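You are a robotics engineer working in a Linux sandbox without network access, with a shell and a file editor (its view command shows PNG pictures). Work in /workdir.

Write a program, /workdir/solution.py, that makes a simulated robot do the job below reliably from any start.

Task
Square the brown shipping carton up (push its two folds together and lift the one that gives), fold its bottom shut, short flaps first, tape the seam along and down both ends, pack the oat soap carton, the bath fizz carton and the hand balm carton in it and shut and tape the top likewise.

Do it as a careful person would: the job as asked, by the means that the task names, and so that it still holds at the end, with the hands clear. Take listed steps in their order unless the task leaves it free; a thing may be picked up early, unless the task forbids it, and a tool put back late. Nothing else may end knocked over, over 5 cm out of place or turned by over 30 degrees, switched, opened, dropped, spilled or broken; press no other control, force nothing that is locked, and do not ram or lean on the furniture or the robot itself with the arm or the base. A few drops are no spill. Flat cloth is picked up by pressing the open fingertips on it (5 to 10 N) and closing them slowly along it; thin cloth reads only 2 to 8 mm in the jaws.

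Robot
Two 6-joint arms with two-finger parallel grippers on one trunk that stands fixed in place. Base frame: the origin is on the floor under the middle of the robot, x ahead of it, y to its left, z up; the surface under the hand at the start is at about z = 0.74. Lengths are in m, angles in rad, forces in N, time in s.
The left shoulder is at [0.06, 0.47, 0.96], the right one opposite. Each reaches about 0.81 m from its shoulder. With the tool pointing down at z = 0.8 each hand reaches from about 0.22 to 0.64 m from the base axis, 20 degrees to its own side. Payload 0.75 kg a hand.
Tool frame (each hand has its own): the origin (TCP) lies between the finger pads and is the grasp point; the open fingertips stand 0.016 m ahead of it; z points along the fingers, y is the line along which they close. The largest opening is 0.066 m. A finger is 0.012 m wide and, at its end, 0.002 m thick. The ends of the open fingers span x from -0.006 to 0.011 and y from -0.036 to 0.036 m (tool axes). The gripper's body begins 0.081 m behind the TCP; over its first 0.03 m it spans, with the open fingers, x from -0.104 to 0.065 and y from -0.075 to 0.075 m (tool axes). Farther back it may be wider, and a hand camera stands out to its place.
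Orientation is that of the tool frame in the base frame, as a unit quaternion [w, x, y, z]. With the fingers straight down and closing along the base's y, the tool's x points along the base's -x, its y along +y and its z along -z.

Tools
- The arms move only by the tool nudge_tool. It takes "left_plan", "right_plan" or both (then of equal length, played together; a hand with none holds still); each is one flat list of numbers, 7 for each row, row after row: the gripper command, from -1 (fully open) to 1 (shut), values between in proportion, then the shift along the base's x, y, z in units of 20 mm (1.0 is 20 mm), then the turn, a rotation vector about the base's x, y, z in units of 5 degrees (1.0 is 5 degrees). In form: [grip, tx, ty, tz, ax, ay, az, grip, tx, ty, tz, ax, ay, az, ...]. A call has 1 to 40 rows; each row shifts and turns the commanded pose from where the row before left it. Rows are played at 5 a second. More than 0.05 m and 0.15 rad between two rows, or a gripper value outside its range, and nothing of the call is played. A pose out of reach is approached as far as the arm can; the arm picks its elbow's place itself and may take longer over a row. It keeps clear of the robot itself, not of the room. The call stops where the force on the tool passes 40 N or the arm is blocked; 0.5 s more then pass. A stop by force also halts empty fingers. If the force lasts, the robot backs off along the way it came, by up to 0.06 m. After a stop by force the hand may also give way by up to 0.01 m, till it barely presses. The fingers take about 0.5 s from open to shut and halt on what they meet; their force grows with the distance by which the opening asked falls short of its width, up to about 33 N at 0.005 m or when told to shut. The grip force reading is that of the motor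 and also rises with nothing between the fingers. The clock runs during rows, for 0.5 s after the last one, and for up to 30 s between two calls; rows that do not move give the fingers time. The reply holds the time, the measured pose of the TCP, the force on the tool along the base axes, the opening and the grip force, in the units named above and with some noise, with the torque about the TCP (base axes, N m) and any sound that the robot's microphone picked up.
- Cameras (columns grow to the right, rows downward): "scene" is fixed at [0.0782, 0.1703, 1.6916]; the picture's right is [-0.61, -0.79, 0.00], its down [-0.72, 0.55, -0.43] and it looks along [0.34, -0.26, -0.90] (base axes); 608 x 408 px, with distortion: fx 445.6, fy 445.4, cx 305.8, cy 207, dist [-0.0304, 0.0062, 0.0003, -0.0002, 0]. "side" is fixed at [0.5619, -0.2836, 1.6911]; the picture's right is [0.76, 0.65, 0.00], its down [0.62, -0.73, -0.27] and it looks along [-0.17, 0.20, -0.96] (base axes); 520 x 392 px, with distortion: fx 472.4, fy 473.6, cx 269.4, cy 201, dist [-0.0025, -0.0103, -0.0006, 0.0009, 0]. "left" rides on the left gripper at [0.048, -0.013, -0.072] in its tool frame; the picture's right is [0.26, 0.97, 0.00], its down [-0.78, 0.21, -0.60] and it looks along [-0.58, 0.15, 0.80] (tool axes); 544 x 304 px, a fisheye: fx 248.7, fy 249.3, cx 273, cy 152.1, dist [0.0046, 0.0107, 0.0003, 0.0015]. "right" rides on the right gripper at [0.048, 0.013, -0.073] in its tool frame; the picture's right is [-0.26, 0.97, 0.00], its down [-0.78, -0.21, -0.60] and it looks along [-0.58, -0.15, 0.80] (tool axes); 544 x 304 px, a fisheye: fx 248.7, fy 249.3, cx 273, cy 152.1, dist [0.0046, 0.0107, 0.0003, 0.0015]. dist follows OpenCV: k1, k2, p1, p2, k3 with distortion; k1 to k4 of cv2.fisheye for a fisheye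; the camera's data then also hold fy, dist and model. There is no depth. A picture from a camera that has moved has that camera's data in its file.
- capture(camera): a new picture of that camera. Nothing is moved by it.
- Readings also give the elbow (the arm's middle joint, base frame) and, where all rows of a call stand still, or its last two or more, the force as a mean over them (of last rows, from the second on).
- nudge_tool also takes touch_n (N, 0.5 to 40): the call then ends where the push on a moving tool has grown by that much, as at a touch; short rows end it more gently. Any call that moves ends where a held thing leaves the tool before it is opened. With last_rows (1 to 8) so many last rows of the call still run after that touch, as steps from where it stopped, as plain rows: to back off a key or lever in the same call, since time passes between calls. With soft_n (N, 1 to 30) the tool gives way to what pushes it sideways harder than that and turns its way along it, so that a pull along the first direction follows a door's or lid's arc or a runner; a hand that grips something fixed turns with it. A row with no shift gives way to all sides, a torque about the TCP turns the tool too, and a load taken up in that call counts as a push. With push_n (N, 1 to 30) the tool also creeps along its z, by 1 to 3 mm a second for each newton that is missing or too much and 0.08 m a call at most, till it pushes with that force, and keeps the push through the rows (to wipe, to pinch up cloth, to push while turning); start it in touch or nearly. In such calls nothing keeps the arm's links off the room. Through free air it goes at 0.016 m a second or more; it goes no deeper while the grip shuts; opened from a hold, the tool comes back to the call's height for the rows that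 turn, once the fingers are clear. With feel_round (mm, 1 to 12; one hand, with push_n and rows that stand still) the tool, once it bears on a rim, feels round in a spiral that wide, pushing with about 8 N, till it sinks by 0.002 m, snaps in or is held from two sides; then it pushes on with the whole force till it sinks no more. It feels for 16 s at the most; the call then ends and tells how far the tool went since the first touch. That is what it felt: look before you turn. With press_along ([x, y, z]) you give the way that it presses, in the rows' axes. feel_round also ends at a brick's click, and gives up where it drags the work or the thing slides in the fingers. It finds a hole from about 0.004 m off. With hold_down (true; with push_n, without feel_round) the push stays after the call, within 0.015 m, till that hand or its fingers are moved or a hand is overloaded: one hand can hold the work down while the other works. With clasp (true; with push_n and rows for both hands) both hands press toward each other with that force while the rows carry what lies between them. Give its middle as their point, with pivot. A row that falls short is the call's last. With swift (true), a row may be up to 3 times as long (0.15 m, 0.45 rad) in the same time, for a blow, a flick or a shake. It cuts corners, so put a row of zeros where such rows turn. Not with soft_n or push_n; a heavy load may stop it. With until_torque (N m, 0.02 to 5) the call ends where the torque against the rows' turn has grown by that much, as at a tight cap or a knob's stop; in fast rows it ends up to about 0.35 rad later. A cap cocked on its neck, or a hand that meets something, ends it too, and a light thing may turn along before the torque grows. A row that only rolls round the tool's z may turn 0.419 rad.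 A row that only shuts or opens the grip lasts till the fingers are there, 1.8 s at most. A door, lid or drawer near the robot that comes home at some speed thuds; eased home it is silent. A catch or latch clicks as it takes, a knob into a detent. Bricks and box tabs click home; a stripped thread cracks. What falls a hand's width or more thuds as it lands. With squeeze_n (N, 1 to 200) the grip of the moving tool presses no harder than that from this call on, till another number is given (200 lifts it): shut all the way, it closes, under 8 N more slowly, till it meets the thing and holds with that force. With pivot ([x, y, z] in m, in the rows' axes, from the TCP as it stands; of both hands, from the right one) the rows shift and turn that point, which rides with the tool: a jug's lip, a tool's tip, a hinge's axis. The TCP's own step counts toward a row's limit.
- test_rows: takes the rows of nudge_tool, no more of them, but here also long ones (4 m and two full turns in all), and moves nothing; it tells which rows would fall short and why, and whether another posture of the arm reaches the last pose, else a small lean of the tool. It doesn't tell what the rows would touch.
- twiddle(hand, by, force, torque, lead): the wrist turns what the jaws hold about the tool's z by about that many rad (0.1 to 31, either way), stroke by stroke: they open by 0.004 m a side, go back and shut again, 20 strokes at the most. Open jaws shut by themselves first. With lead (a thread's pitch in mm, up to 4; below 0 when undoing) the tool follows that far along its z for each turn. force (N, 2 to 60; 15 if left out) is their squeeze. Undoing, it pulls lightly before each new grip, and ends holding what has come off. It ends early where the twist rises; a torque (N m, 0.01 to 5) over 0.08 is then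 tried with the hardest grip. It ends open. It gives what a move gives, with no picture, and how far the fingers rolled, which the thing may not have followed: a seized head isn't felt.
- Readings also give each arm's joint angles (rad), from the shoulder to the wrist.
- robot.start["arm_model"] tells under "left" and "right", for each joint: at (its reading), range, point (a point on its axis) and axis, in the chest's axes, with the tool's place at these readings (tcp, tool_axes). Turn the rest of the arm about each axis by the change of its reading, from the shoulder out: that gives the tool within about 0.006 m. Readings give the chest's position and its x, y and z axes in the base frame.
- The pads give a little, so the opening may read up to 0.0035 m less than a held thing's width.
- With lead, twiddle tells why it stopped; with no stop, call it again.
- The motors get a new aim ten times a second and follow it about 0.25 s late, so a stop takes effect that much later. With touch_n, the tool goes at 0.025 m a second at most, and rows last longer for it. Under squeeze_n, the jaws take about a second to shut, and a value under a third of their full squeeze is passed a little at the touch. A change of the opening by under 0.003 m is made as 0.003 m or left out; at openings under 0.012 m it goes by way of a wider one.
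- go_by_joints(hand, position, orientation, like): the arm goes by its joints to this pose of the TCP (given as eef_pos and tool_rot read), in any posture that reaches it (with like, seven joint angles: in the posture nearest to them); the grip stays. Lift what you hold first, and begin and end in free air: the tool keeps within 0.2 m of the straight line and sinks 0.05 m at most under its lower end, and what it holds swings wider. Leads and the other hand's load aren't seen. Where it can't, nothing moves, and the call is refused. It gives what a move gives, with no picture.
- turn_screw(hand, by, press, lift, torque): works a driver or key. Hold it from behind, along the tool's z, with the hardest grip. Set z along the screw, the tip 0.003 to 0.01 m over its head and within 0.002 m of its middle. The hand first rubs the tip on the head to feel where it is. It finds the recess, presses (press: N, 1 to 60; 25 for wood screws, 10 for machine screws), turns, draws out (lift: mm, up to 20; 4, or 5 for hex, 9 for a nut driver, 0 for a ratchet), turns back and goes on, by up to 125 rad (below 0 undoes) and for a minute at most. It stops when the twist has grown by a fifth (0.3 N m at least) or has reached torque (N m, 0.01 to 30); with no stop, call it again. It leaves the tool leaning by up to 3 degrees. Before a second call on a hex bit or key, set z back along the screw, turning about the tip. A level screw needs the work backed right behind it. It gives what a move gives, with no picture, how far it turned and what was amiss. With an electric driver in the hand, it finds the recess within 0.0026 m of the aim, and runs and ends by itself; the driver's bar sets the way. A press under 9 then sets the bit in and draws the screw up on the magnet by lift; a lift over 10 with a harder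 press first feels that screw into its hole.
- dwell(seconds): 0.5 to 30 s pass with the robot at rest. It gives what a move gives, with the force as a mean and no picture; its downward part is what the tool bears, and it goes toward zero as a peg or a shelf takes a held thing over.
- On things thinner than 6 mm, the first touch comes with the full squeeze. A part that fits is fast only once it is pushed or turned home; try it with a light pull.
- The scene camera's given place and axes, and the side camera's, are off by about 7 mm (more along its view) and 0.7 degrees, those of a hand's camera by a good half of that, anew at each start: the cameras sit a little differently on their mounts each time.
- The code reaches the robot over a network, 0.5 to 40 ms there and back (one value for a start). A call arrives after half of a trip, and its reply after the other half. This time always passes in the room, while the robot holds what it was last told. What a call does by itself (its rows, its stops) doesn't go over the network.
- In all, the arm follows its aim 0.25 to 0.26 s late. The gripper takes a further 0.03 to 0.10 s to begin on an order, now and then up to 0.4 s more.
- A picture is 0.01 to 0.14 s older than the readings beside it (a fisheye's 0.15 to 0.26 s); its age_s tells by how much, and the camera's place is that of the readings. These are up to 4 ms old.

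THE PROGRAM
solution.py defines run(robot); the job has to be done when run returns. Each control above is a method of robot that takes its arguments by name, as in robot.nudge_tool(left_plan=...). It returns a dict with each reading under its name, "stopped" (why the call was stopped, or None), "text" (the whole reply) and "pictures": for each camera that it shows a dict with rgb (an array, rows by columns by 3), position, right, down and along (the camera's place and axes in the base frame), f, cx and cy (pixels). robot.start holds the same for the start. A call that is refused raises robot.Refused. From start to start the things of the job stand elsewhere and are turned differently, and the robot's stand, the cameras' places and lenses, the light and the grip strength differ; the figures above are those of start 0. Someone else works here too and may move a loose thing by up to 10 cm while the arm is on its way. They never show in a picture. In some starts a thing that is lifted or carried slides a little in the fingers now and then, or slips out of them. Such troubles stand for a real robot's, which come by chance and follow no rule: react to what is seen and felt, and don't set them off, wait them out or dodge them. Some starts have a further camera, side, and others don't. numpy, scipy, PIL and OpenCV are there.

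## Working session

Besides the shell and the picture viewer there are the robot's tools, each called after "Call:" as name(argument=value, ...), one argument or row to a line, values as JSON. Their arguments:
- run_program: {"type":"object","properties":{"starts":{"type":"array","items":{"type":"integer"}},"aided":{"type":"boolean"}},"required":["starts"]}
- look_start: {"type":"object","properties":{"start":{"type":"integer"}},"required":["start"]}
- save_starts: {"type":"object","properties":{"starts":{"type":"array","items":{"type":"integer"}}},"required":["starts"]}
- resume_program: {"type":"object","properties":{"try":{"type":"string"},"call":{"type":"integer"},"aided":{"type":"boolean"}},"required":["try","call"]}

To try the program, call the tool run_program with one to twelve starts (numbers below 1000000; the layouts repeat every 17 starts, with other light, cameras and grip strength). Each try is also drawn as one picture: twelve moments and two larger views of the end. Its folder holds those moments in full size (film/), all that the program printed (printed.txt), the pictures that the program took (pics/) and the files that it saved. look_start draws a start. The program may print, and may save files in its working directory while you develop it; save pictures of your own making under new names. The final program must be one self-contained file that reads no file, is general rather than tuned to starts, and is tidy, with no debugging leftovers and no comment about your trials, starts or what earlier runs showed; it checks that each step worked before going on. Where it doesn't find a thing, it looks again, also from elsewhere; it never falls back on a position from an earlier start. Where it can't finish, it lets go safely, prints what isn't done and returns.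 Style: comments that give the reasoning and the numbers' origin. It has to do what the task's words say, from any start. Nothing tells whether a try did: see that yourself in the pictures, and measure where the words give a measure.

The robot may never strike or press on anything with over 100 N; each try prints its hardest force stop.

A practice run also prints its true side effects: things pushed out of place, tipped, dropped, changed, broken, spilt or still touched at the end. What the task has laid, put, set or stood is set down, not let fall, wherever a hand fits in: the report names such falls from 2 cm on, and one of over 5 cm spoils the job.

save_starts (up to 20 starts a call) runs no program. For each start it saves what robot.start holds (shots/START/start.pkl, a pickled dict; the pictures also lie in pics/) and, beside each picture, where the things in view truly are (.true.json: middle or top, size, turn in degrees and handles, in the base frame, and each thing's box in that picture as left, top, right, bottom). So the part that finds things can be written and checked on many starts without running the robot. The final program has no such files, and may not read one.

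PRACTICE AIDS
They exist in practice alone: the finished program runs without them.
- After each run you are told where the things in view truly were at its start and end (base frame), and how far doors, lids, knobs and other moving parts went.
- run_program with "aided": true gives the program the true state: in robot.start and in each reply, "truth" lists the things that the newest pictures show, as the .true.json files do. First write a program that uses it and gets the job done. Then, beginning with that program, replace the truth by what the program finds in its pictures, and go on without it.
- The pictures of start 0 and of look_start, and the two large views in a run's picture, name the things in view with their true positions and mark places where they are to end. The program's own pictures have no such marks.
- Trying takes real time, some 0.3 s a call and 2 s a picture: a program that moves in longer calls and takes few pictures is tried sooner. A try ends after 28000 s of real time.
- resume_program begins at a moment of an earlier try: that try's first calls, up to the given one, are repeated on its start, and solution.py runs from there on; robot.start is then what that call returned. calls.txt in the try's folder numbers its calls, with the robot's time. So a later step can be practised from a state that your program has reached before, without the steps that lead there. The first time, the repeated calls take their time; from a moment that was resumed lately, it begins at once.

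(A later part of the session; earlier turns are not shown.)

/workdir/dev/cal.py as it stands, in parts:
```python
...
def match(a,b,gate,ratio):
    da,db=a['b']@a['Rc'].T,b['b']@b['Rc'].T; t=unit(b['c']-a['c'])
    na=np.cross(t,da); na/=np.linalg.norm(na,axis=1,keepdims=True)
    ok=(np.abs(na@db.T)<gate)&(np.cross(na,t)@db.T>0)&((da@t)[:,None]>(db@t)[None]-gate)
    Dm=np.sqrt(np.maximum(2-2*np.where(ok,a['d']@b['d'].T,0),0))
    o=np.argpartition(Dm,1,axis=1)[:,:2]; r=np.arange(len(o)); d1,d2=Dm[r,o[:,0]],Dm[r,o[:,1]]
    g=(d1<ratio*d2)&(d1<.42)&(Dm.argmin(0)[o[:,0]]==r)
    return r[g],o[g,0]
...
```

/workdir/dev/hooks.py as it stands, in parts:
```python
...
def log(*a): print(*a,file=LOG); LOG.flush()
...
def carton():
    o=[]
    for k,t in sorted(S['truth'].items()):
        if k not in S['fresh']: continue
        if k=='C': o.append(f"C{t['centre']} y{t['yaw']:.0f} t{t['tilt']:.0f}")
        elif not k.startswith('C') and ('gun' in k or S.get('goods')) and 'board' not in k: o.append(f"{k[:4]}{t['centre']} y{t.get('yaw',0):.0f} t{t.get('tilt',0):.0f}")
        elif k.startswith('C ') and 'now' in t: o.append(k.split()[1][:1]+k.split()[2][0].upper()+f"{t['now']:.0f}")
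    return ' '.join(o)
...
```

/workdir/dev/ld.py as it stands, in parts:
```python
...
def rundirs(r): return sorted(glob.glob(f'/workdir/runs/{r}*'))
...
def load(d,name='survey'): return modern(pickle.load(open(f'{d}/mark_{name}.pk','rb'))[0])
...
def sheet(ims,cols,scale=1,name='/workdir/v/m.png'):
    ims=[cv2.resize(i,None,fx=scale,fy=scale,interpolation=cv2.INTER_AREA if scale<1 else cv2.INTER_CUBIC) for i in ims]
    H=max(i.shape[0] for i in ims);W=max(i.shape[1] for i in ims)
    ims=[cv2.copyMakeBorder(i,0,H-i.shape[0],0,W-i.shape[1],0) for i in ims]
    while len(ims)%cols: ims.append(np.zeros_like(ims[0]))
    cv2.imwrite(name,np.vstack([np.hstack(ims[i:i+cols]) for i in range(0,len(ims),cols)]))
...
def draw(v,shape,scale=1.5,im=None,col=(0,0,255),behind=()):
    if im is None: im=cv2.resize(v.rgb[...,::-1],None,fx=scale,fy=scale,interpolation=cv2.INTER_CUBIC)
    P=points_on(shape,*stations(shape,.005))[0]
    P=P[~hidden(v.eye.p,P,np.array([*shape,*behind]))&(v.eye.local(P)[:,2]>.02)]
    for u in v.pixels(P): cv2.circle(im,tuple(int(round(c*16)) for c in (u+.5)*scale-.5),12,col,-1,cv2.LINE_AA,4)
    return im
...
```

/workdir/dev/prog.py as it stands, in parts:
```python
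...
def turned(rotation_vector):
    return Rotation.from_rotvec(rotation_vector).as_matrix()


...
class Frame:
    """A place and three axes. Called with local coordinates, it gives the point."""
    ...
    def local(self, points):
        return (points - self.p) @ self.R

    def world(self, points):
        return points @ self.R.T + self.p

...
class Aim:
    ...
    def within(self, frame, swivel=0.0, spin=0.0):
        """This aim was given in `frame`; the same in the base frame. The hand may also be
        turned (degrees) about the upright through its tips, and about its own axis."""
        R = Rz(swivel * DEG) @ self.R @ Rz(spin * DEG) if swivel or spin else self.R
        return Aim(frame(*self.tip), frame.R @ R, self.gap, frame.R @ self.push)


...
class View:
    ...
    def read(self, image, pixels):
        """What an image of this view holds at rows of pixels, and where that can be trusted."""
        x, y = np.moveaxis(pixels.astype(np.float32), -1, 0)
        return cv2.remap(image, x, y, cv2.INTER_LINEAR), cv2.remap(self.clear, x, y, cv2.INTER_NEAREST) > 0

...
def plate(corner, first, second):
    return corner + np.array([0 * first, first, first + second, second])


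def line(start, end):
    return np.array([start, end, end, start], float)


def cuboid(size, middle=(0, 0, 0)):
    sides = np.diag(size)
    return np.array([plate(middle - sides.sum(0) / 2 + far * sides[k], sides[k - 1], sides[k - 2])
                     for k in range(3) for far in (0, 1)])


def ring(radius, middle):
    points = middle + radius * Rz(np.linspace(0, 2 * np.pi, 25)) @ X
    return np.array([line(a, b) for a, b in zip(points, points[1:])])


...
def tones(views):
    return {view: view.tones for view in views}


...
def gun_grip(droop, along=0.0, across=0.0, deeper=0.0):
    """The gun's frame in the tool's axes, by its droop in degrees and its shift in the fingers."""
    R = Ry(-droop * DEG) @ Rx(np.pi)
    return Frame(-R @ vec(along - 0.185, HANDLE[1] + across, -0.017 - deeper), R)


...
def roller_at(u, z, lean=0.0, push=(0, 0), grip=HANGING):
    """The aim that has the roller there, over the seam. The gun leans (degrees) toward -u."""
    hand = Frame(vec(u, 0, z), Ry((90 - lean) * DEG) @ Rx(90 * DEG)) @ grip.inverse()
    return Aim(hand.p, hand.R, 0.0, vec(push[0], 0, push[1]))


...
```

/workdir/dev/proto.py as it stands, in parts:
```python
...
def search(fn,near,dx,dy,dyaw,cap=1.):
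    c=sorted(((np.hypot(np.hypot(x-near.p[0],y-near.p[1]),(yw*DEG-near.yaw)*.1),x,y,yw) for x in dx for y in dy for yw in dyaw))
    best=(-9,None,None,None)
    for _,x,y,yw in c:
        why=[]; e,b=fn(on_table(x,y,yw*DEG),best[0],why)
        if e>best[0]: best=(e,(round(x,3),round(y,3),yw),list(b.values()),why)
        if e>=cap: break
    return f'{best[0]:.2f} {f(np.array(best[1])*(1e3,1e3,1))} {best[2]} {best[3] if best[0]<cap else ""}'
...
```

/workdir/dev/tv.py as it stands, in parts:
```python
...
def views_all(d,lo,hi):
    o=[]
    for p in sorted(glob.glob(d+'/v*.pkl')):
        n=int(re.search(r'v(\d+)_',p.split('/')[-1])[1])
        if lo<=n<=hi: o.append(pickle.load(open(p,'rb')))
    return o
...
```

```bash
cd /workdir/dev; cat > tc.py <<'E'
"""tc.py runs: both corners of every taping stroke: roller (u,z) as read, force along u or z, sounds"""
from ld import *
import re
def rows(d,k,L):
    n=int(L[k+1].split()[1]); c=load(d,str(n)); M=c.carton.mouth; out=[]; hang=c.hanging
    for l in L[k+1:]:
        if l.startswith('   grip'): hang=np.array(l.split('[')[1].strip(']').split(),float)*(1,1e-3,1e-3,1e-3)
        if l.startswith(('DID','PRINT Trouble')): break
        m=re.search(r'r\[([^\]]*)\] e\[([^\]]*)\]\[([^\]]*)\] F\[([^\]]*)\] w(\d+)(.*)',l)
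        if m and re.match(r'#\d+ nu (lead|bear|roll|press)',l):
            t,e,r,F=(np.array(x.split(),float) for x in m.groups()[:4]); t=M.local(t)
            best=None
            for lean in (0,60):
                a=roller_at(0,0,lean,grip=gun_grip(*hang)); p=t-turned(r*DEG@M.R)@a.tip
                if (lean==0)==(t[0]>-.1): best=p
            out.append((best*1e3,F@M.R,''.join(w[0] for w in re.findall('rip|snap',m[6])),t*1e3))
    return n,c,out
if __name__=='__main__':
  for r in sys.argv[2:]:
    for d in rundirs(r):
        L=open(d+'/log.txt').read().split('\n')
        for k,l in enumerate(L):
            if l.startswith('DID fetch_gun'):
                n,c,o=rows(d,k,L)
                if len(o)<12: continue
                if sys.argv[1]=='near':
                    i=next(i for i,x in enumerate(o) if x[0][0]<0); o=[x for x in o[:i+1] if x[0][2]>-30]
                else:
                    i=next(i for i,x in enumerate(o) if x[3][0]<-232); j=next((j for j in range(i,len(o)) if o[j][0][2]<-35),len(o)-1); o=o[i-1:j+1]
                print(f"{d.split('start')[1]:>3} {n:4}",' '.join(f"{p[0]:.0f},{p[2]:.0f}{'|%.0f'%F[0] if sys.argv[1]=='far' else ''}{s.upper() if 's' in s else s}" for p,F,s,_ in o))
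E
python3 tc.py near 083 069; python3 tc.py far 083 069
```

```text
102  262 113,-1r 115,26 89,19 94,20 99,14r 99,14 43,14rr -52,13rrr
102  775 110,2r 113,29 83,20 98,25 98,13r 100,13 44,12rr 44,12 -49,12rrr
103  319 116,0r 114,27r 90,19 95,22 99,15 46,15rr -51,15rrr
103  961 118,1r 118,28 92,18 97,19 98,13r 98,13 45,13rr -49,13rrr
104  268 114,-1rr 111,24 88,22 95,22 98,21r 95,21 45,20rr -50,20rrr
105  290 110,5rr 116,28 90,20 94,23 96,13 100,12 43,13rr -50,13rrr
105  807 105,10rr 114,30 90,21 96,23 95,12 100,11 101,10 43,10rr -48,11rrr
109  271 113,1r 115,24 88,19 96,21 99,14r 100,14 43,15rr -49,14rrr
109  781 113,2r 115,27r 89,19 94,21 99,13 100,13 45,13rr -49,12rrr
110  245 113,-1r 113,26 90,19 95,22 96,15r 45,15rr 45,15 -53,16rrr
110  728 112,6rr 114,28 88,19 95,22 98,13 101,13 101,12 45,12rr -50,13rrr
111  282 105,3r 109,26 85,19 95,22 97,15r 98,16 43,14rr 43,14 -50,13rrr
111  855 104,4rr 111,27 82,19 98,24 97,11 100,9 100,9 44,9 44,8 -51,8S
111 1026 102,3r 106,26 80,19 96,22 96,12 98,10 98,10 44,10 -50,10S
111 1183 103,4r 112,27r 83,20 96,22 94,12 96,11 98,10 47,9 -50,9S
111 1356 109,2r 110,25r 83,18 97,22 99,12 98,12 47,11rr 47,11 -48,11r
111 1502 99,2r 109,29 81,20 95,24 96,11r 99,10 98,11 44,10 -51,9S
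115  314 104,2r 106,27 83,20 98,24 99,16 46,16 46,16 -52,15SRRR
115  476 106,0r 108,28r 80,20 96,23 97,16 102,14 102,14 45,15rr -49,15rrr
115 1015 105,-0rr 109,26r 82,19 95,24 98,14 99,14 44,14rr -49,14rrr
116  280 105,-1rr 112,26 85,19 94,22 97,16r 41,16rr -50,16rrr
116  783 107,1r 108,29 83,19 97,24 97,16r 98,15 44,15rr -48,14rrr
117  310 112,2r 115,28 86,19 96,22 98,13r 102,12 100,12 43,12rr -49,12rrr
117  449 108,8rr 114,31 90,20 95,23 95,13 101,12 43,12rr 43,12 -52,12rrr
  1  427 114,7rr 117,31 92,22 95,15 93,15 93,15 40,15rr -52,14rrr
 11  658 112,6rr 116,28 91,22 93,23 97,15 97,15 45,14rr -49,15rrr
 11 1215 111,3r 115,28 86,19 95,24 96,14r 100,13 43,13rr -49,13rrr
 12  284 111,3r 116,25r 86,19 95,22 95,13 96,13 46,13rr -48,12rrr
 12  824 109,6rr 114,27 89,18 94,24 95,12 99,10 100,10 41,11rr -50,10rrr
 15  312 107,0r 109,26r 81,18 98,22 98,14 99,14 44,13rr -48,12rrr
 15  472 106,6r 108,29 85,21 98,24 97,14r 97,13 44,13rr -51,12rrr
 15 1039 108,4rr 113,25 87,20 96,23 95,13r 96,13 43,13rr -49,12rrr
 16  439 114,2r 114,28 87,21 95,24 97,16r 46,16rr -46,17rrr
 16 1205 114,2r 112,24 88,20 94,23 95,14r 96,14 44,13rr -50,14rrr
  5  269 113,-2rr 113,24r 85,18 94,21 100,15 44,15rr -50,14rrr
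  5  899 112,-2r 111,26 87,17 94,22 98,13r 99,13 44,13rr -51,13rrr
  6  241 112,3r 113,26 87,19 96,23 98,14r 101,13 46,14rr -49,14rrr
  6  795 116,2r 118,29r 88,18 98,23 98,13 100,12 46,13rr 48,12 -50,12rrr
  9  695 114,-1r 114,26 93,18 93,14r 42,14rr 42,14 -54,13rrr
102  262 -86,11|0 -102,9|3r -129,6|4 -124,-10|-1 -115,-15|-8r -114,-10|-1 -114,-43|-4
102  775 -83,10|-0 -99,7|2r -105,6|3 -132,3|2 -127,-12|0 -116,-19|-8r -116,-13|-0 -116,-48|-4RSR
103  319 -85,13|-1 -100,12|3r -104,12|2 -131,12|2 -128,-8|-1 -119,-12|-8r -119,-7|-2 -119,-43|-4
103  961 -84,14|0 -100,11|2r -105,11|3 -131,11|3 -128,-9|-1 -119,-16|-8r -119,-10|-2 -118,-43|-4
104  268 -85,16|-1 -103,13|3 -125,14|3r -130,-6|-1 -119,-14|-8r -117,-7|-0 -117,-40|-4
105  290 -22,64|1r -86,12|1 -86,11|-0 -85,12|-1 -101,9|2r -104,9|3 -131,5|2 -129,-13|1 -116,-17|-7r -115,-13|-1 -115,-47|-4
105  807 -86,9|0 -101,6|3r -106,6|3 -131,1|3 -128,-16|-1 -120,-20|-8r -119,-12|-2 -120,-48|-4
109  271 -85,10|-1 -101,6|3 -105,6|2r -131,3|3 -129,-14|-1 -118,-18|-8r -118,-15|-1 -117,-47|-4
109  781 -85,8|-0 -101,6|3r -127,2|2 -128,-13|-2 -115,-20|-9r -116,-15|-1 -116,-48|-5
110  245 -87,12|-2 -102,11|2 -129,9|2r -129,-9|-2 -115,-15|-8r -116,-11|-1 -115,-43|-4
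110  728 -85,9|-1 -101,5|3 -104,5|0r -131,3|3 -129,-14|-2 -119,-20|-8r -119,-15|-0 -118,-48|-4
111  282 -85,3|-1 -101,3|3 -128,-2|2r -127,-17|0 -113,-19|-8r -114,-18|-2 -112,-49|-4
111  855 -85,3|0 -100,1|2 -104,1|3 -131,-9|3 -127,-18|-1 -109,-22|-6 -103,-21|-7 -103,-51|-4
111 1026 -85,5|-1 -103,1|3 -127,-4|2 -126,-15|-2 -107,-21|-7 -105,-51|-5
111 1183 -85,4|0 -100,1|3 -105,1|3 -130,-7|2 -125,-19|1 -108,-22|-6 -106,-23|-6 -104,-53|-4
111 1356 -83,5|0 -99,2|3 -104,2|3 -129,-5|2 -126,-16|0 -111,-21|-6 -110,-20|-6 -108,-53|-5SRSR
111 1502 -86,4|-0 -104,-1|3 -130,-6|2 -128,-16|-1 -109,-23|-5 -107,-51|-4
115  314 -84,9|-2 -103,5|4 -128,4|1r -128,-13|-1 -115,-17|-9SR -116,-12|-0 -114,-45|-4r
115  476 -82,6|-1 -102,1|3r -105,2|3 -129,-3|4 -126,-16|0 -111,-20|-8r -111,-53|-4r
115 1015 -86,10|-1 -103,5|2r -128,6|2 -128,-10|-1 -115,-18|-9r -114,-10|-1 -116,-47|-4
116  280 -87,12|-1 -102,10|3r -128,9|3 -126,-9|-1 -110,-14|-8r -109,-44|-4r
116  783 -85,11|0 -99,9|3 -103,8|3r -129,6|2 -127,-12|-1 -111,-17|-7r -110,-47|-4RSR
117  310 -84,12|1 -100,10|3 -105,10|3 -131,8|2 -127,-10|-1 -116,-15|-8SR -116,-10|-1 -115,-45|-5
117  449 -23,63|0r -84,10|0 -84,10|1 -100,8|3r -105,8|2 -130,6|3 -128,-13|0 -116,-17|-7r -115,-12|-0 -116,-46|-4
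  1  427 -88,12|-0 -103,11|3r -129,12|2 -126,-9|-1 -116,-13|-8r -116,-10|-1 -116,-45|-4
 11  658 -85,12|0 -100,10|3r -106,10|3 -131,9|2 -128,-10|0 -118,-13|-8r -118,-13|-3 -117,-44|-4r
 11 1215 -86,11|-1 -101,9|3r -127,5|2 -127,-12|-2 -114,-17|-9r -115,-12|-2 -115,-46|-4RSR
 12  284 -85,10|0 -100,7|2r -105,8|3 -130,4|2 -128,-13|0 -116,-16|-8r -116,-14|-1 -115,-47|-4r
 12  824 -86,8|1 -102,6|1r -128,2|3 -127,-14|-1 -115,-20|-9r -115,-14|-2 -115,-51|-4RSR
 15  312 -85,9|0 -103,7|3 -125,7|2 -126,-14|-1 -113,-18|-6SR -110,-10|-0 -110,-46|-3
 15  472 -84,12|-1 -102,8|3r -126,7|3 -124,-11|0 -111,-16|-7r -111,-13|-1 -111,-45|-4r
 15 1039 -88,10|1 -103,9|3r -127,7|3 -126,-12|0 -110,-16|-7r -109,-16|-3 -109,-47|-4SR
 16  439 -83,16|1 -100,14|3r -105,16|2 -131,14|3 -128,-3|-1 -128,-7|-2 -119,-12|-9r -120,-9|-1 -120,-43|-4
 16 1205 -84,12|1 -100,10|2r -106,11|3 -132,9|2 -127,-9|0 -118,-16|-9r -118,-10|-2 -118,-45|-4RSR
  5  269 -86,13|-1 -103,8|3r -126,9|3 -127,-12|0 -111,-12|-8r -111,-12|-2 -111,-44|-4
  5  899 -86,10|-0 -100,7|3 -105,7|3r -130,4|3 -127,-13|0 -111,-17|-7r -110,-48|-4
  6  241 -85,11|-1 -101,9|3r -104,9|2 -130,5|2 -130,-14|-1 -120,-17|-8r -119,-11|-0 -118,-45|-3
  6  795 -83,10|1 -100,8|3r -104,8|3 -131,6|2 -127,-12|-1 -119,-18|-8r -119,-12|-1 -118,-47|-4
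  9  695 -90,8|1 -88,8|-2 -87,9|-1 -104,5|2r -129,-1|2 -126,-16|-1 -116,-19|-7r -114,-17|-2 -113,-49|-4
```

```bash
cd /workdir/dev; cat > a.py <<'E'
from tv import *
d='/workdir/runs/084_start111'
c=load('/workdir/runs/083_start111','855'); M=c.carton.mouth
V=[v for v in views_all(d,860,900) if v.arm.name=='left']
L=open(d+'/log.txt').read().split('\n')
from tc import rows
hang=np.array([48.8,.0003,.0007,.0017])
NOSE=np.array([*(line(vec(0,-ROLLER,z),vec(-.095,.006,z)) for z in(-.024,.024)),*np.vstack([ring(ROLLER,z*Z) for z in(-.024,.024)]),*ROLL_RIMS])
SOLID=cuboid(vec(.018,.018,.048))
ims=[]
for v in V[1:9]:
    l=[l for l in L if re.match(r'#\d+ nu (mv|lead|bear)',l) and ' r[' in l and int(l[1:].split()[0])<v.n][-1]
    m=re.search(r'r\[([^\]]*)\] e\[([^\]]*)\]\[([^\]]*)\]',l); t,e,r=(np.array(x.split(),float) for x in m.groups())
    a=roller_at(0,0,0,grip=gun_grip(*hang)).within(M); G=Frame(t,turned(r*DEG)@a.R)@gun_grip(*hang)
    seam=line(vec(0.01,0,CARD/2),vec(0.08,0,CARD/2))[None]
    top=plate(vec(-END,-HALF_WIDTH,CARD/2),2*END*X,2*HALF_WIDTH*Y)[None]
    (sv,),f1,_=fit(lambda s:M.world(seam+s*Y),[0],[.008],tones([v]),(20,12,6,3))
    sh=lambda *n:G.world(NOSE)+M.R@n
    best=max((fit(sh,[0,g,-.004],[.003,.008,.004],tones([v]),(12,8,5,3),M.world(top)) for g in(-.012,0,.012)),key=lambda r:r[1])
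    print(v.n,'read',f(M.local(G.p)*1e3),'seam',f(sv*1e3,1),round(f1,2),'gun',f(best[0]*1e3,1),round(best[1],2),'-> off',f((M.local(G.p)[1]+best[0][1]-sv)*1e3,1))
    im=draw(v,sh(*best[0]),behind=M.world(top)); draw(v,M.world(seam+sv*Y),im=im,col=(255,0,0)); ims.append(im[100:,200:700])
sheet(ims,4,.8)
E
python3 a.py
```

```text
868 read [110 0 -46] seam [3.0] 0.45 gun [-2.0 0.4 0.7] 0.47 -> off [-2.6]
873 read [102 4 5] seam [2.8] 0.5 gun [0.2 2.1 -5.3] 0.36 -> off [3.7]
876 read [111 5 27] seam [3.0] 0.47 gun [-0.6 -5.3 -6.8] 0.43 -> off [-3.3]
879 read [83 5 19] seam [1.2] 0.47 gun [-1.0 -2.2 -0.4] 0.4 -> off [1.8]
884 read [96 2 23] seam [3.3] 0.47 gun [0.8 -9.5 -6.9] 0.43 -> off [-11.1]
887 read [96 -4 11] seam [3.4] 0.41 gun [1.4 -3.6 -2.3] 0.35 -> off [-10.6]
892 read [46 0 10] seam [3.3] 0.25 gun [0.1 -8.4 -5.8] 0.23 -> off [-11.3]
897 read [44 3 10] seam [0.3] 0.16 gun [0.3 -7.6 -2.7] 0.3 -> off [-4.9]
```

View /workdir/v/m.png

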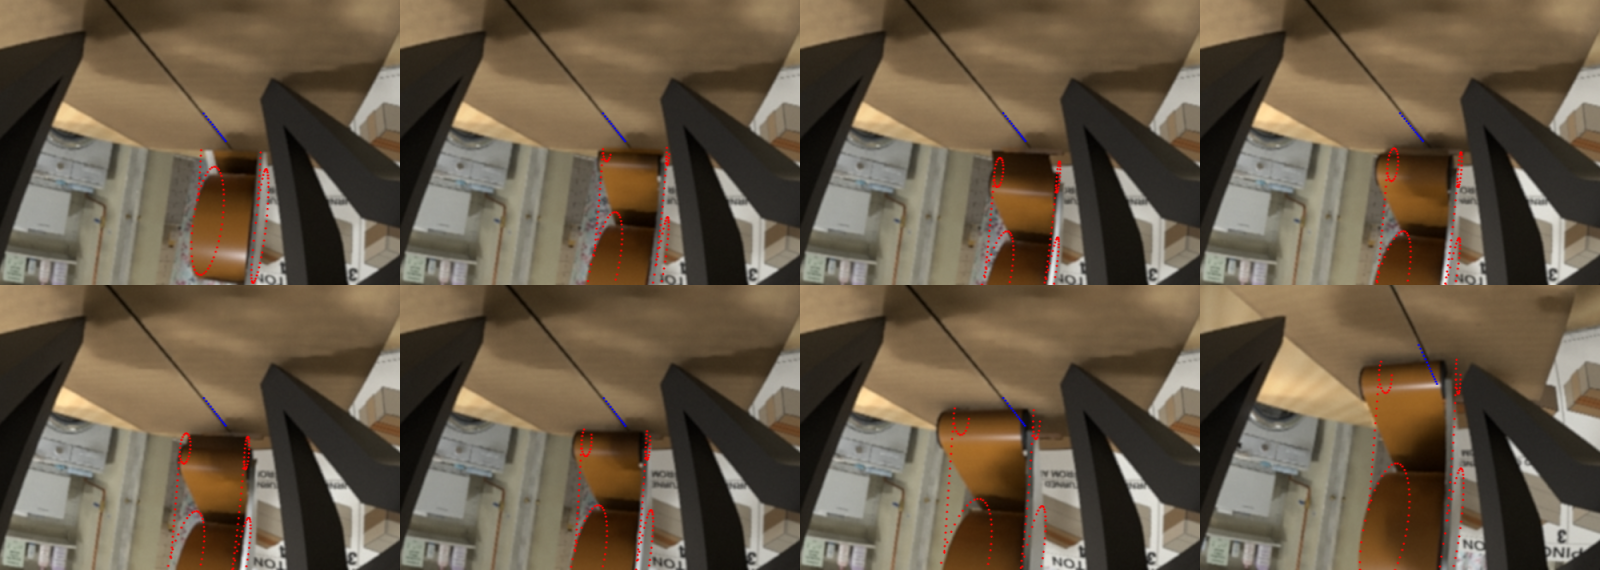

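```bash
cd /workdir; ls; wc -l src/*; cat src/80_job.py
```

```text
build.py
dev
fm
lg
mont.py
pics
runs
sf
shots
solution.py
src
st
start0
t0.py
t1.py
v
vv
   141 src/10_geometry.py
   462 src/20_arm.py
   170 src/30_camera.py
   179 src/40_vision.py
   218 src/50_things.py
   224 src/55_cell.py
   123 src/60_moving.py
   147 src/62_squaring.py
   112 src/64_flaps.py
   213 src/66_taping.py
   207 src/68_packing.py
   100 src/80_job.py
  2296 total
# ======================================================================================
# The job
# ======================================================================================

def close(cell):
    """Fold and tape the upper end; or, if its flaps stay down by themselves, inspect the tape."""
    if cell.carton.flaps.min() > 80 * DEG and tape_holds(cell):
        return cell.sealed.append(cell.carton.posture)
    bring(cell, closing_needs(cell))
    if cell.carton.flaps[:2].min() < 83 * DEG and cell.carton.flaps[2:].max() < 15 * DEG:
        tuck(cell)
    fold(cell)
    fetch_gun(cell)
    run_tape(cell)
    return_gun(cell)
    locate(cell, cell.carton.but(taped=True))


def steps_left(cell):
    """What is still to do, judged by what was last seen: pairs of a description and a step."""
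    carton = cell.carton
    early = carton is None or carton.posture in ("flat", "lying")
    steps = (("finding the things", take_stock, carton is None),
             ("squaring the carton up", square, early and (not carton or carton.posture == "flat" or abs(carton.skew) > 8 * DEG)),
             ("standing it on its top", roll, early),
             ("closing its bottom", close, "bottom up" not in cell.sealed),
             ("turning it over", roll, early or carton.posture != "upright"),
             *((f"packing the {name}", partial(pack, name=name), name not in cell.packed) for name in GOODS),
             ("closing its top", close, "upright" not in cell.sealed),
             ("putting the tape gun back", tidy_gun, cell.home is not None))
    return [(what, step) for what, step, due in steps if due]


def back_off(cell):
    """Take all force off, draw both hands back and up, and put back what they hold."""
    ways = {}
    for arm in cell.arms:
        arm.bias = np.zeros(6)
        pinching = arm.held is None and arm.gap > arm.aim.gap + 0.003
        here = Aim(arm.tip, arm.frame.R, min(WIDEST, arm.gap + 0.015) if pinching else arm.aim.gap)
        out = np.zeros(3)
        if cell.carton:
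            # A hand at a wall's outside leaves it sideways first; any other goes straight up.
            point = cell.carton.frame.local(arm.frame(*arm.contact))
            out = cell.carton.frame.R @ (np.sign(point) * (np.abs(point) > (HALF_LENGTH - 0.004, HALF_WIDTH - 0.004, np.inf)))
        ways[arm] = [here, here.shifted(0.02 * out + 0.005 * Z),
                     here.shifted(0.02 * out + np.clip(TABLE + 0.24 - arm.frame(*arm.contact)[2], 0.005, 0.2) * Z)]
    cell.move(ways, step=0.01)
    for arm in cell.arms:
        if arm.put_back:
            arm.put_back()


def possible_states(cell):
    """What the carton may look like after a step that went wrong."""
    carton, frame, skew = cell.carton, cell.carton.frame, cell.carton.skew
    if carton.posture in ("flat", "lying"):
        return [carton, Carton(frame), Carton(frame, "bottom up", skew=skew),
                *(Carton(frame, "lying", skew=angle * DEG) for angle in (5, 20, 35, 50, 65))]
    if cell.sealed and carton.posture != "upright":
        return shut_postures(frame)
    flaps = (0, 0, 0, 0), (90, 90, 0, 0), (60, 60, 0, 0), (90, 90, 25, 25)
    states = [carton, *(Carton(frame, carton.posture, DEG * vec(*angles), skew) for angles in flaps)]
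    if carton.flaps[2:].min() > 70 * DEG:  # the long flaps were down, so tape may hold them
        states += [Carton(frame, carton.posture, SHUT, skew, taped) for taped in (False, True)]
    return states


def recover(cell):
    back_off(cell)
    if cell.carton:
        locate(cell, *possible_states(cell))
    if cell.home:
        spot_gun(cell)


def attempt(what, step, cell):
    """Whether a step went through. A fit to pictures that show too little ends in a ValueError."""
    try:
        step(cell)
    except (Trouble, ValueError) as trouble:
        print(f"Trouble while {what}: {trouble}")
        return False
    return True


def run(robot):
    cell, rounds, in_order = Cell(robot), Counter(), True
    # After trouble, the next round goes to finding out how things stand.
    while steps_left(cell) and max(rounds.values(), default=0) < 14:
        what, step = steps_left(cell)[0]
        rounds[what] += 1
        in_order = attempt(what, step if in_order else recover, cell)
    for _ in range(3):
        in_order = in_order or attempt("letting go", back_off, cell)
        in_order = in_order and attempt("clearing the hands", lambda cell: cell.park(*cell.arms), cell)
        if in_order:
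            break
    undone = [what for what, _ in steps_left(cell)]
    print("Not done: " + "; ".join(undone) if undone else "The carton is packed and taped shut.")
```

```bash
cd /workdir; cat src/64_flaps.py; cat src/66_taping.py
```

```text
# ======================================================================================
# Folding the flaps. Aims are given in the frame of the carton's mouth, at the hinges' height.
# Opposite flaps are pushed at the same time, so that the light carton stays where it is.
# ======================================================================================

def on_flap(hinge, out, angle, radius, off, force):
    """A point `off` a flap's outer face and a force square onto it, at an angle in degrees."""
    along = np.cos(angle * DEG) * Z - np.sin(angle * DEG) * out
    normal = np.cos(angle * DEG) * out + np.sin(angle * DEG) * Z
    return hinge + radius * along + off * normal, -force * normal


def at_short_flap(arm, angle, off=0.003, force=0.0, gap=None, radius=0.05):
    """The inner finger on the flap. The outer one passes down just outside the end wall."""
    gap = gap or np.interp(angle, (100, 130), (WIDEST, 0.054))
    out, R = arm.side * X, slanted(90 + 90 * arm.side, 22, 90 * arm.side)
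    point, push = on_flap(HALF_LENGTH * out - UNDER * Z, out, angle, radius, off, force)
    return Aim(point + gap / 2 * R[:, 1] * np.sign(R[:, 1] @ out), R, gap, push)


def tucking(cell):
    return [Way(arm, [at_short_flap(arm, 0, 0.03, radius=0.11), *(at_short_flap(arm, angle, 0.015) for angle in (0, 60, 130)),
                      at_short_flap(arm, 90, 0.06)], spins=EITHER_WAY) for arm in cell.arms]


def at_long_flap(arm, angle, off=0.006, force=0.0, radius=0.055):
    """The left hand, shut, has the far flap. The right one's open fingers keep the carton straight."""
    out = -arm.side * Y
    point, push = on_flap(HALF_WIDTH * out, out, angle, radius, off, force)
    return Aim(point, slanted(90, 28, 180), WIDEST, push) if arm.side > 0 else Aim(point, slanted(-55, 35), 0, push)


# The left hand astride the seam, holding both flaps for the tape to begin; then waiting
# aside; then pinning the carton beside the tape.
ASTRIDE = Aim(vec(-0.04, 0, CARD / 2), slanted(-35, 35), WIDEST)
ASIDE = Aim(vec(-0.01, 0.12, 0.06), slanted(-70, 48), 0.05)
PINNING = ASIDE.but(tip=vec(0.005, 0.051, CARD / 2))


def folding(cell):
    after = {cell.left: [ASTRIDE, ASTRIDE.shifted(0.04 * Z), ASIDE, PINNING], cell.right: []}
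    return [Way(arm, [at_long_flap(arm, 0, 0.035, radius=0.1), *(at_long_flap(arm, angle, 0.015) for angle in (0, 45, 90)),
                      *after[arm]]) for arm in cell.arms]


def at_the_mouth(cell, ways):
    """The same ways in the carton's own frame."""
    return [replace(way, aims=[aim.shifted(cell.carton.rim * Z) for aim in way.aims]) for way in ways]


def closing_needs(cell):
    return Needs(at_the_mouth(cell, [taping(cell), *folding(cell), *tucking(cell)]),
                 cell.carton.frame.local(cell.carton.outline()), on_table(0.36, -0.13, -32 * DEG))


def stand_at_the_mouth(cell, ways):
    stance = stand_by(cell, *at_the_mouth(cell, ways))
    stance.site = cell.carton.mouth
    return stance


def tuck(cell):
    """Fold the short flaps in so far that they spring back to level, where they let the long ones pass.

    They come back by 60 to 70 degrees. So from 130 degrees on, each hand pinches its flap against
    the end wall: first to a gap that means 160 degrees, and if that proves too little, closer.
    """
    for closest in 0.022, 0.016, 0.011:
        stance = stand_at_the_mouth(cell, tucking(cell))
        stance.move({arm: at_short_flap(arm, 0, 0.016) for arm in cell.arms}, rest=2)
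        cell.trim(*cell.arms)
        for angles in (0, 10, 20, 30, 45), (60, 75, 90), (100, 110, 120, 130):
            stance.move({arm: [at_short_flap(arm, angle, force=min(4, angle / 5)) for angle in angles] for arm in cell.arms},
                        step=0.005, rest=2)
            cell.trim(*cell.arms, tries=1, within=0.004)
        for angle, gap in zip((140, 148, 155, 160), np.geomspace(0.046, closest, 4)):
            stance.move({arm: at_short_flap(arm, angle, gap=gap) for arm in cell.arms}, step=0.004, rest=3, squeeze_n=12)
        stance.move({arm: at_short_flap(arm, 130) for arm in cell.arms}, step=0.006, rest=2)
        stance.move({way.arm: [at_short_flap(way.arm, 90, 0.02), way.aims[-1], way.aims[0]] for way in tucking(cell)}, step=0.01)
        locate(cell, cell.carton.but(flaps=TUCKED))
        if cell.carton.flaps[:2].min() > 83 * DEG:
            return
    raise Trouble("the short flaps do not stay down")


def fold(cell):
    """Fold the long flaps down. They spring back, so the left hand stays on them."""
    left, right = cell.arms
    stance = stand_at_the_mouth(cell, folding(cell))
    stance.move({arm: at_long_flap(arm, 0, 0.014) for arm in cell.arms}, rest=2)
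    cell.trim(left, right)
    for angles in (0, 8, 16), (23, 30), (40, 50), (60, 70), (80, 90):
        stance.move({arm: [at_long_flap(arm, angle, force=np.clip((angle - rest) / 3, 0, 6)) for angle in angles]
                     for arm, rest in zip((right, left), cell.carton.flaps[2:] / DEG)}, step=0.005, rest=2)
        cell.trim(left, right, tries=1, within=0.003)
    for arm in cell.arms:
        arm.bias = np.zeros(6)
    # The right hand shuts to make room, and pins the carton while the left one slides astride.
    stance.move({right: at_long_flap(right, 90, CARD / 2, 4, 0.047).but(gap=0), left: at_long_flap(left, 90, force=5)}, step=0.004, rest=2)
    stance.move({right: at_long_flap(right, 90, CARD / 2, 12, 0.047).but(gap=0)})
    lightly = ASTRIDE.but(push=-4 * Z).shifted(0.004 * Z)
    stance.move({left: [lightly.but(gap=0).shifted(vec(0.01, 0.02, 0)), lightly.but(gap=0.04), lightly]}, step=0.004, turn=3 * DEG, rest=2)
    cell.trim(left, within=0.006, only=stance.site.R @ Y)
    left.bias = np.zeros(6)
    stance.move({left: ASTRIDE.but(push=-14 * Z)}, rest=2)
    cell.bear(left, Z)
    stance.move({right: [at_long_flap(right, 90, 0.02, 0, 0.04).but(gap=0),
                         at_long_flap(right, 90, 0.1, radius=-0.02).shifted(0.06 * X)]}, step=0.012)
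    cell.note_carton(cell.carton.but(flaps=SHUT))
    locate(cell, cell.carton)
    if cell.carton.flaps[2:].min() < 80 * DEG:
        raise Trouble("a long flap is not down")
# ======================================================================================
# The tape gun. Gripped at the front of its handle, it swings down between the pads until
# the handle meets the hand's bracket. So it stands upright under a slanting hand.
# ======================================================================================

def gun_grip(droop, along=0.0, across=0.0, deeper=0.0):
    """The gun's frame in the tool's axes, by its droop in degrees and its shift in the fingers."""
    R = Ry(-droop * DEG) @ Rx(np.pi)
    return Frame(-R @ vec(along - 0.185, HANDLE[1] + across, -0.017 - deeper), R)


FLAT, DROOP = 3, 49  # degrees: as the gun is picked up, and at the stop
HANGING = gun_grip(DROOP)
ROLL_RIMS = np.vstack([ring(0.054, ROLL + 0.026 * Z), ring(0.054, ROLL - 0.024 * Z)])
GUN_POINTS = np.vstack([*(block.skin() for block in gun_blocks(BASE)[1:]), ROLL_RIMS[:, 0]])


def at_the_gun(cell, site, hanging=(DROOP,)):
    """The way in the lying gun's frame, from above down to the grip. On the last part of it the
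    gun's nose rests on the table and the gun turns in the fingers."""
    def aim(tilt, droop, up=0.0):
        hand = Frame(up * Z, Ry(tilt * DEG)) @ gun_grip(droop, *hanging[1:]).inverse()
        return Aim(hand.p, hand.R)

    turning = [aim(tilt, FLAT + (hanging[0] - FLAT) * (tilt / 28) ** 1.5, 0.0001 * tilt) for tilt in (28, 21, 14, 7, 0)]
    # From far out, the shoulder cannot lift it straight up: it is drawn in at the same time.
    inward = np.clip(length(site.p - cell.right.shoulder) - 0.6, 0, 0.1) * X
    return Way(cell.right, [aim(28, hanging[0], 0.06).shifted(-inward), *turning], (0, 6, -6, 12, -12), touches=("tape gun",))


def spot_gun(cell):
    near, views = cell.things["tape gun"][0].frame.p, []
    for reach in 0.21, 0.3, 0.4, 0.5:
        for _ in range(2):
            views += cell.look(cell.right, near, 0.2 + 0.4 * reach, views)
        gun = find_gun(views, near, reach)
        if gun:
            return cell.note_gun(on_table(*gun.p[:2], gun.yaw, GUN_HEIGHT))
    raise Trouble("cannot find the tape gun")


def hold_gun(cell):
    """See how the gun sits in the hand, and from now on aim with its roller."""
    right, view = cell.right, View(cell, cell.right)
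    shape, images = np.vstack([GUN_SHAPE, ROLL_RIMS]), tones([view])
    # First as it usually settles; then as if it had slid along the pads or partly out of them.
    guesses = [(48 + 450 * out, along, 0.002, 0.002 - out) for out in (0, 0.007, 0.013) for along in (0.003, -0.006, 0.012)]
    numbers, found, _ = max((fit(lambda *n: (view.hand @ gun_grip(*n)).world(shape), guess, (2, 0.005, 0.001, 0.004), images, (12, 8, 5, 3))
                             for guess in guesses), key=lambda result: result[1])
    cell.hanging = numbers if found > 0.33 else guesses[0]
    grip = gun_grip(*cell.hanging)
    right.contact, right.load, right.held = grip.p, (grip(*GUN_MIDDLE), GUN_WEIGHT), grip.world(GUN_POINTS)
    if found <= 0.33 or abs(numbers[0] - DROOP) > 10 or length(numbers[1:]) > 0.018:
        raise Trouble("the tape gun does not sit well in the hand")
    return grip


def fetch_gun(cell):
    right = cell.right
    spot_gun(cell)
    way = at_the_gun(cell, cell.gun)
    grasp = way.aims[-1].but(gap=0.05)
    stance = Stance(cell, cell.gun, replace(way, aims=[grasp.shifted(0.09 * Z), *way.aims[::-1]]))
    still_there(View(cell, right), cell.gun, GUN_SHAPE, "tape gun")
    stance.move({right: grasp.shifted(0.04 * Z)}, rest=2)
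    cell.trim(right)
    stance.move({right: grasp}, step=0.005, rest=2, touch_n=A_TOUCH)
    cell.trim(right)
    cell.grip(right, 0, squeeze_n=16)  # half the full squeeze lets the gun's own weight turn it
    if not 0.015 < right.gap < 0.028:
        raise Trouble("the fingers missed the tape gun's handle")
    del cell.things["tape gun"]
    cell.home, cell.hanging = cell.home or cell.gun, (DROOP,)
    right.cargo, right.held, right.put_back = "tape gun", HANGING.world(GUN_POINTS), partial(return_gun, cell)
    stance.move({right: way.aims[::-1]}, step=0.008, rest=5)
    cell.grip(right, 0, squeeze_n=200)
    hold_gun(cell)


def return_gun(cell):
    """Lay the gun down where it belongs, and see that it lies there."""
    right, way = cell.right, at_the_gun(cell, cell.home, cell.hanging)
    _, style, bend = cell.judge(way, cell.home)
    aims = [aim.within(cell.home, *style) for aim in way.aims]
    cell.travel({cell.left: parked(cell.left), right: (aims[0], bend)})
    cell.trim(right, tries=1)
    cell.move({right: aims[1:3]}, step=0.008, rest=0)
    right.contact, right.load = np.zeros(3), NO_LOAD
    cell.move({right: aims[3:]}, step=0.006, rest=2)
    cell.trim(right, only=Z)
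    right.forget_held()
    cell.note_gun(cell.home)
    cell.grip(right, 0.05)
    cell.move({right: right.aim.shifted(0.09 * Z)}, step=0.012)
    spot_gun(cell)
    # Half of the 5 cm and 30 degrees that count as out of place, since the gun is used twice.
    if length(cell.gun(*GUN_MIDDLE) - cell.home(*GUN_MIDDLE)) < 0.024 and abs(wrapped(cell.gun.yaw - cell.home.yaw)) < 14 * DEG:
        cell.home = None


def tidy_gun(cell):
    fetch_gun(cell)
    return_gun(cell)


def roller_at(u, z, lean=0.0, push=(0, 0), grip=HANGING):
    """The aim that has the roller there, over the seam. The gun leans (degrees) toward -u."""
    hand = Frame(vec(u, 0, z), Ry((90 - lean) * DEG) @ Rx(90 * DEG)) @ grip.inverse()
    return Aim(hand.p, hand.R, 0.0, vec(push[0], 0, push[1]))


# On the far wall the gun leans so far that the roll clears the carton's edge, and the blade
# the tape. They meet at a lean of about 48 degrees, or 54 if the gun gives in the fingers.
LEANING = 60


def taping(cell):
    stages = ((0.17, -0.03, 0), (0.145, -0.05, 0), (0.126, 0.016, 0), (0, 0.016, 0), (-0.1, 0.016, 0), (-0.1, 0.016, 25),
              (-0.1, 0.016, LEANING), (-0.13, -0.05, LEANING), (-0.145, -0.055, 40), (-0.145, 0.03, 30))
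    return Way(cell.right, [roller_at(*stage) for stage in stages],
               held=HANGING.world(GUN_POINTS), load=(HANGING(*GUN_MIDDLE), GUN_WEIGHT))


def run_tape(cell):
    """Roll the tape up one end wall, along the seam and down the other end wall, and cut it.

    It sticks only where the roller has pressed it with some 5 N; more than that from the side
    pries the jaws open. The left hand weighs the carton down against this force.
    """
    left, right = cell.arms
    stance = Stance(cell, cell.carton.mouth, taping(cell))
    stance.styles[left] = 0, 0
    grip, wall, top = hold_gun(cell), END + ROLLER, CARD / 2 + ROLLER
    pressed = wall - 0.011  # where the roller reads when it presses, as the gun gives in the fingers

    def lead(arm, aims, onward=(), bearing=None, step=0.005):
        # A lag is made up for in the `onward` directions alone: tape does not wind back, and a
        # slack loop gets under the blade. Until it is cut, the tape ties the gun to the carton.
        # So the stroke goes on after a hitch, and the pictures tell afterwards how it came out.
        try:
            stance.move({arm: aims}, step=step, turn=(2.5 if arm is right else 5) * DEG, rest=2)
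            for direction in onward:
                if arm.miss[:3] @ stance.site.R @ direction > 0.003:
                    cell.trim(arm, tries=1, only=stance.site.R @ direction)
            if bearing is not None:
                cell.bear(arm, stance.site.R @ bearing, tries=2 if bearing is Z else 1)
        except Trouble as trouble:
            if right.held is None:
                raise
            print(f"While taping: {trouble}")
            return False
        return True

    def roll_to(*stages, **options):
        return lead(right, [roller_at(*stage, grip=grip) for stage in stages], **options)

    stance.move({right: roller_at(wall + 0.02, -0.052, grip=grip), left: ASTRIDE.but(push=-20 * Z)}, step=0.005, rest=2)
    cell.trim(right)
    cell.sounds = ""
    roll_to((wall, -0.052), (pressed, -0.048, 0, (-4.8, 0)), bearing=X)
    roll_to((pressed, -0.04, 0, (-4.8, 2)), (pressed, -0.003, 0, (-4.5, 2)), onward=[Z])
    # A roller that presses on a corner jumps off it to either side, so corners are taken lightly.
    # If it still slips back down the wall, it comes down farther in.
    for inset in 0.02, 0.035, 0.05:
        roll_to((wall, top + 0.004, 0, (-2, 2)), onward=[Z])
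        roll_to((END - inset, top + 0.004, 0, (-1, 0)), onward=[-X, X])
        lead(left, ASTRIDE.but(push=-13 * Z))
        if roll_to((END - inset, top, 0, (-1, -8)), bearing=Z):
            break
    roll_to((0.045, top, 0, (-2, -8)), onward=[-X], bearing=Z)
    if "rip" not in cell.sounds:
        raise Trouble("the tape was not heard to unwind")

    # These 60 mm of tape keep the flaps down, so the left hand can let the gun pass. It has to be
    # back before the roller nears the far end, where the tape's pull would tip the carton.
    lead(left, [ASTRIDE, ASTRIDE.shifted(0.04 * Z)], step=0.01)
    left.bias = np.zeros(6)
    lead(left, ASIDE, step=0.015)
    roll_to((-0.047, top, 0, (-2, -8)), onward=[-X], bearing=Z)
    lead(left, [PINNING.shifted(0.01 * Z), PINNING, PINNING.but(push=-12 * Z)], bearing=Z, step=0.008)
    roll_to((-0.086, top, 0, (-2, -8)), *((-0.088, top, lean, (0, -7)) for lean in np.linspace(10, LEANING, 6)), bearing=Z)
    roll_to((0.009 - END, top, LEANING, (-1, -7)), onward=[-X])
    z = np.clip(stance.site.local(right.frame(*grip.p))[2], -0.02, top - 0.003)  # lower if it has jumped off
    roll_to((-wall - 0.002, z, LEANING, (-1, 0)), onward=[-X])
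    lead(left, PINNING.but(push=-20 * Z))
    z = min(z, -0.008)
    roll_to((-wall - 0.002, z, LEANING, (0, -1)), onward=[-Z])
    roll_to((-pressed, z, LEANING, (4.3, -1)), bearing=X, step=0.002)
    roll_to((-pressed, -0.041, LEANING, (4.3, -2)), onward=[-Z])

    # Raising the handle brings the blade down on the taut tape. Any lower on the wall, the
    # roll would meet the carton's edge first; in case it still does, the second try is higher.
    cell.sounds = ""
    for z, lean in itertools.product((-0.043, -0.031), range(53, 28, -3)):
        roll_to((-pressed, z, lean, (3.5, -2)))
        if "snap" in cell.sounds:
            break
    roll_to((-wall, z, lean), (-0.145, -0.055, min(lean, 43)), (-0.145, 0.06, 30), step=0.012)
    lead(left, [PINNING, PINNING.shifted(0.05 * Z)], step=0.01)
    if "snap" not in cell.sounds:
        raise Trouble("the tape was not heard to be cut")


def tape_holds(cell):
    """Whether stuck tape covers the seam and goes down both end walls."""
    mouth, views = cell.carton.mouth, []
    for cone in 0.35, 0.6, 0.6:  # glare can bleach it from one side
        for arm in cell.arms:
            views += cell.look(arm, mouth(arm.side * 0.07, 0, 0), 0.25, views, mouth.R @ vec(arm.side, 0, 1.1), cone)
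        if tape_seen(views, mouth).all():
            return True
    print("The tape does not cover the seam and both ends.")
    return False
```

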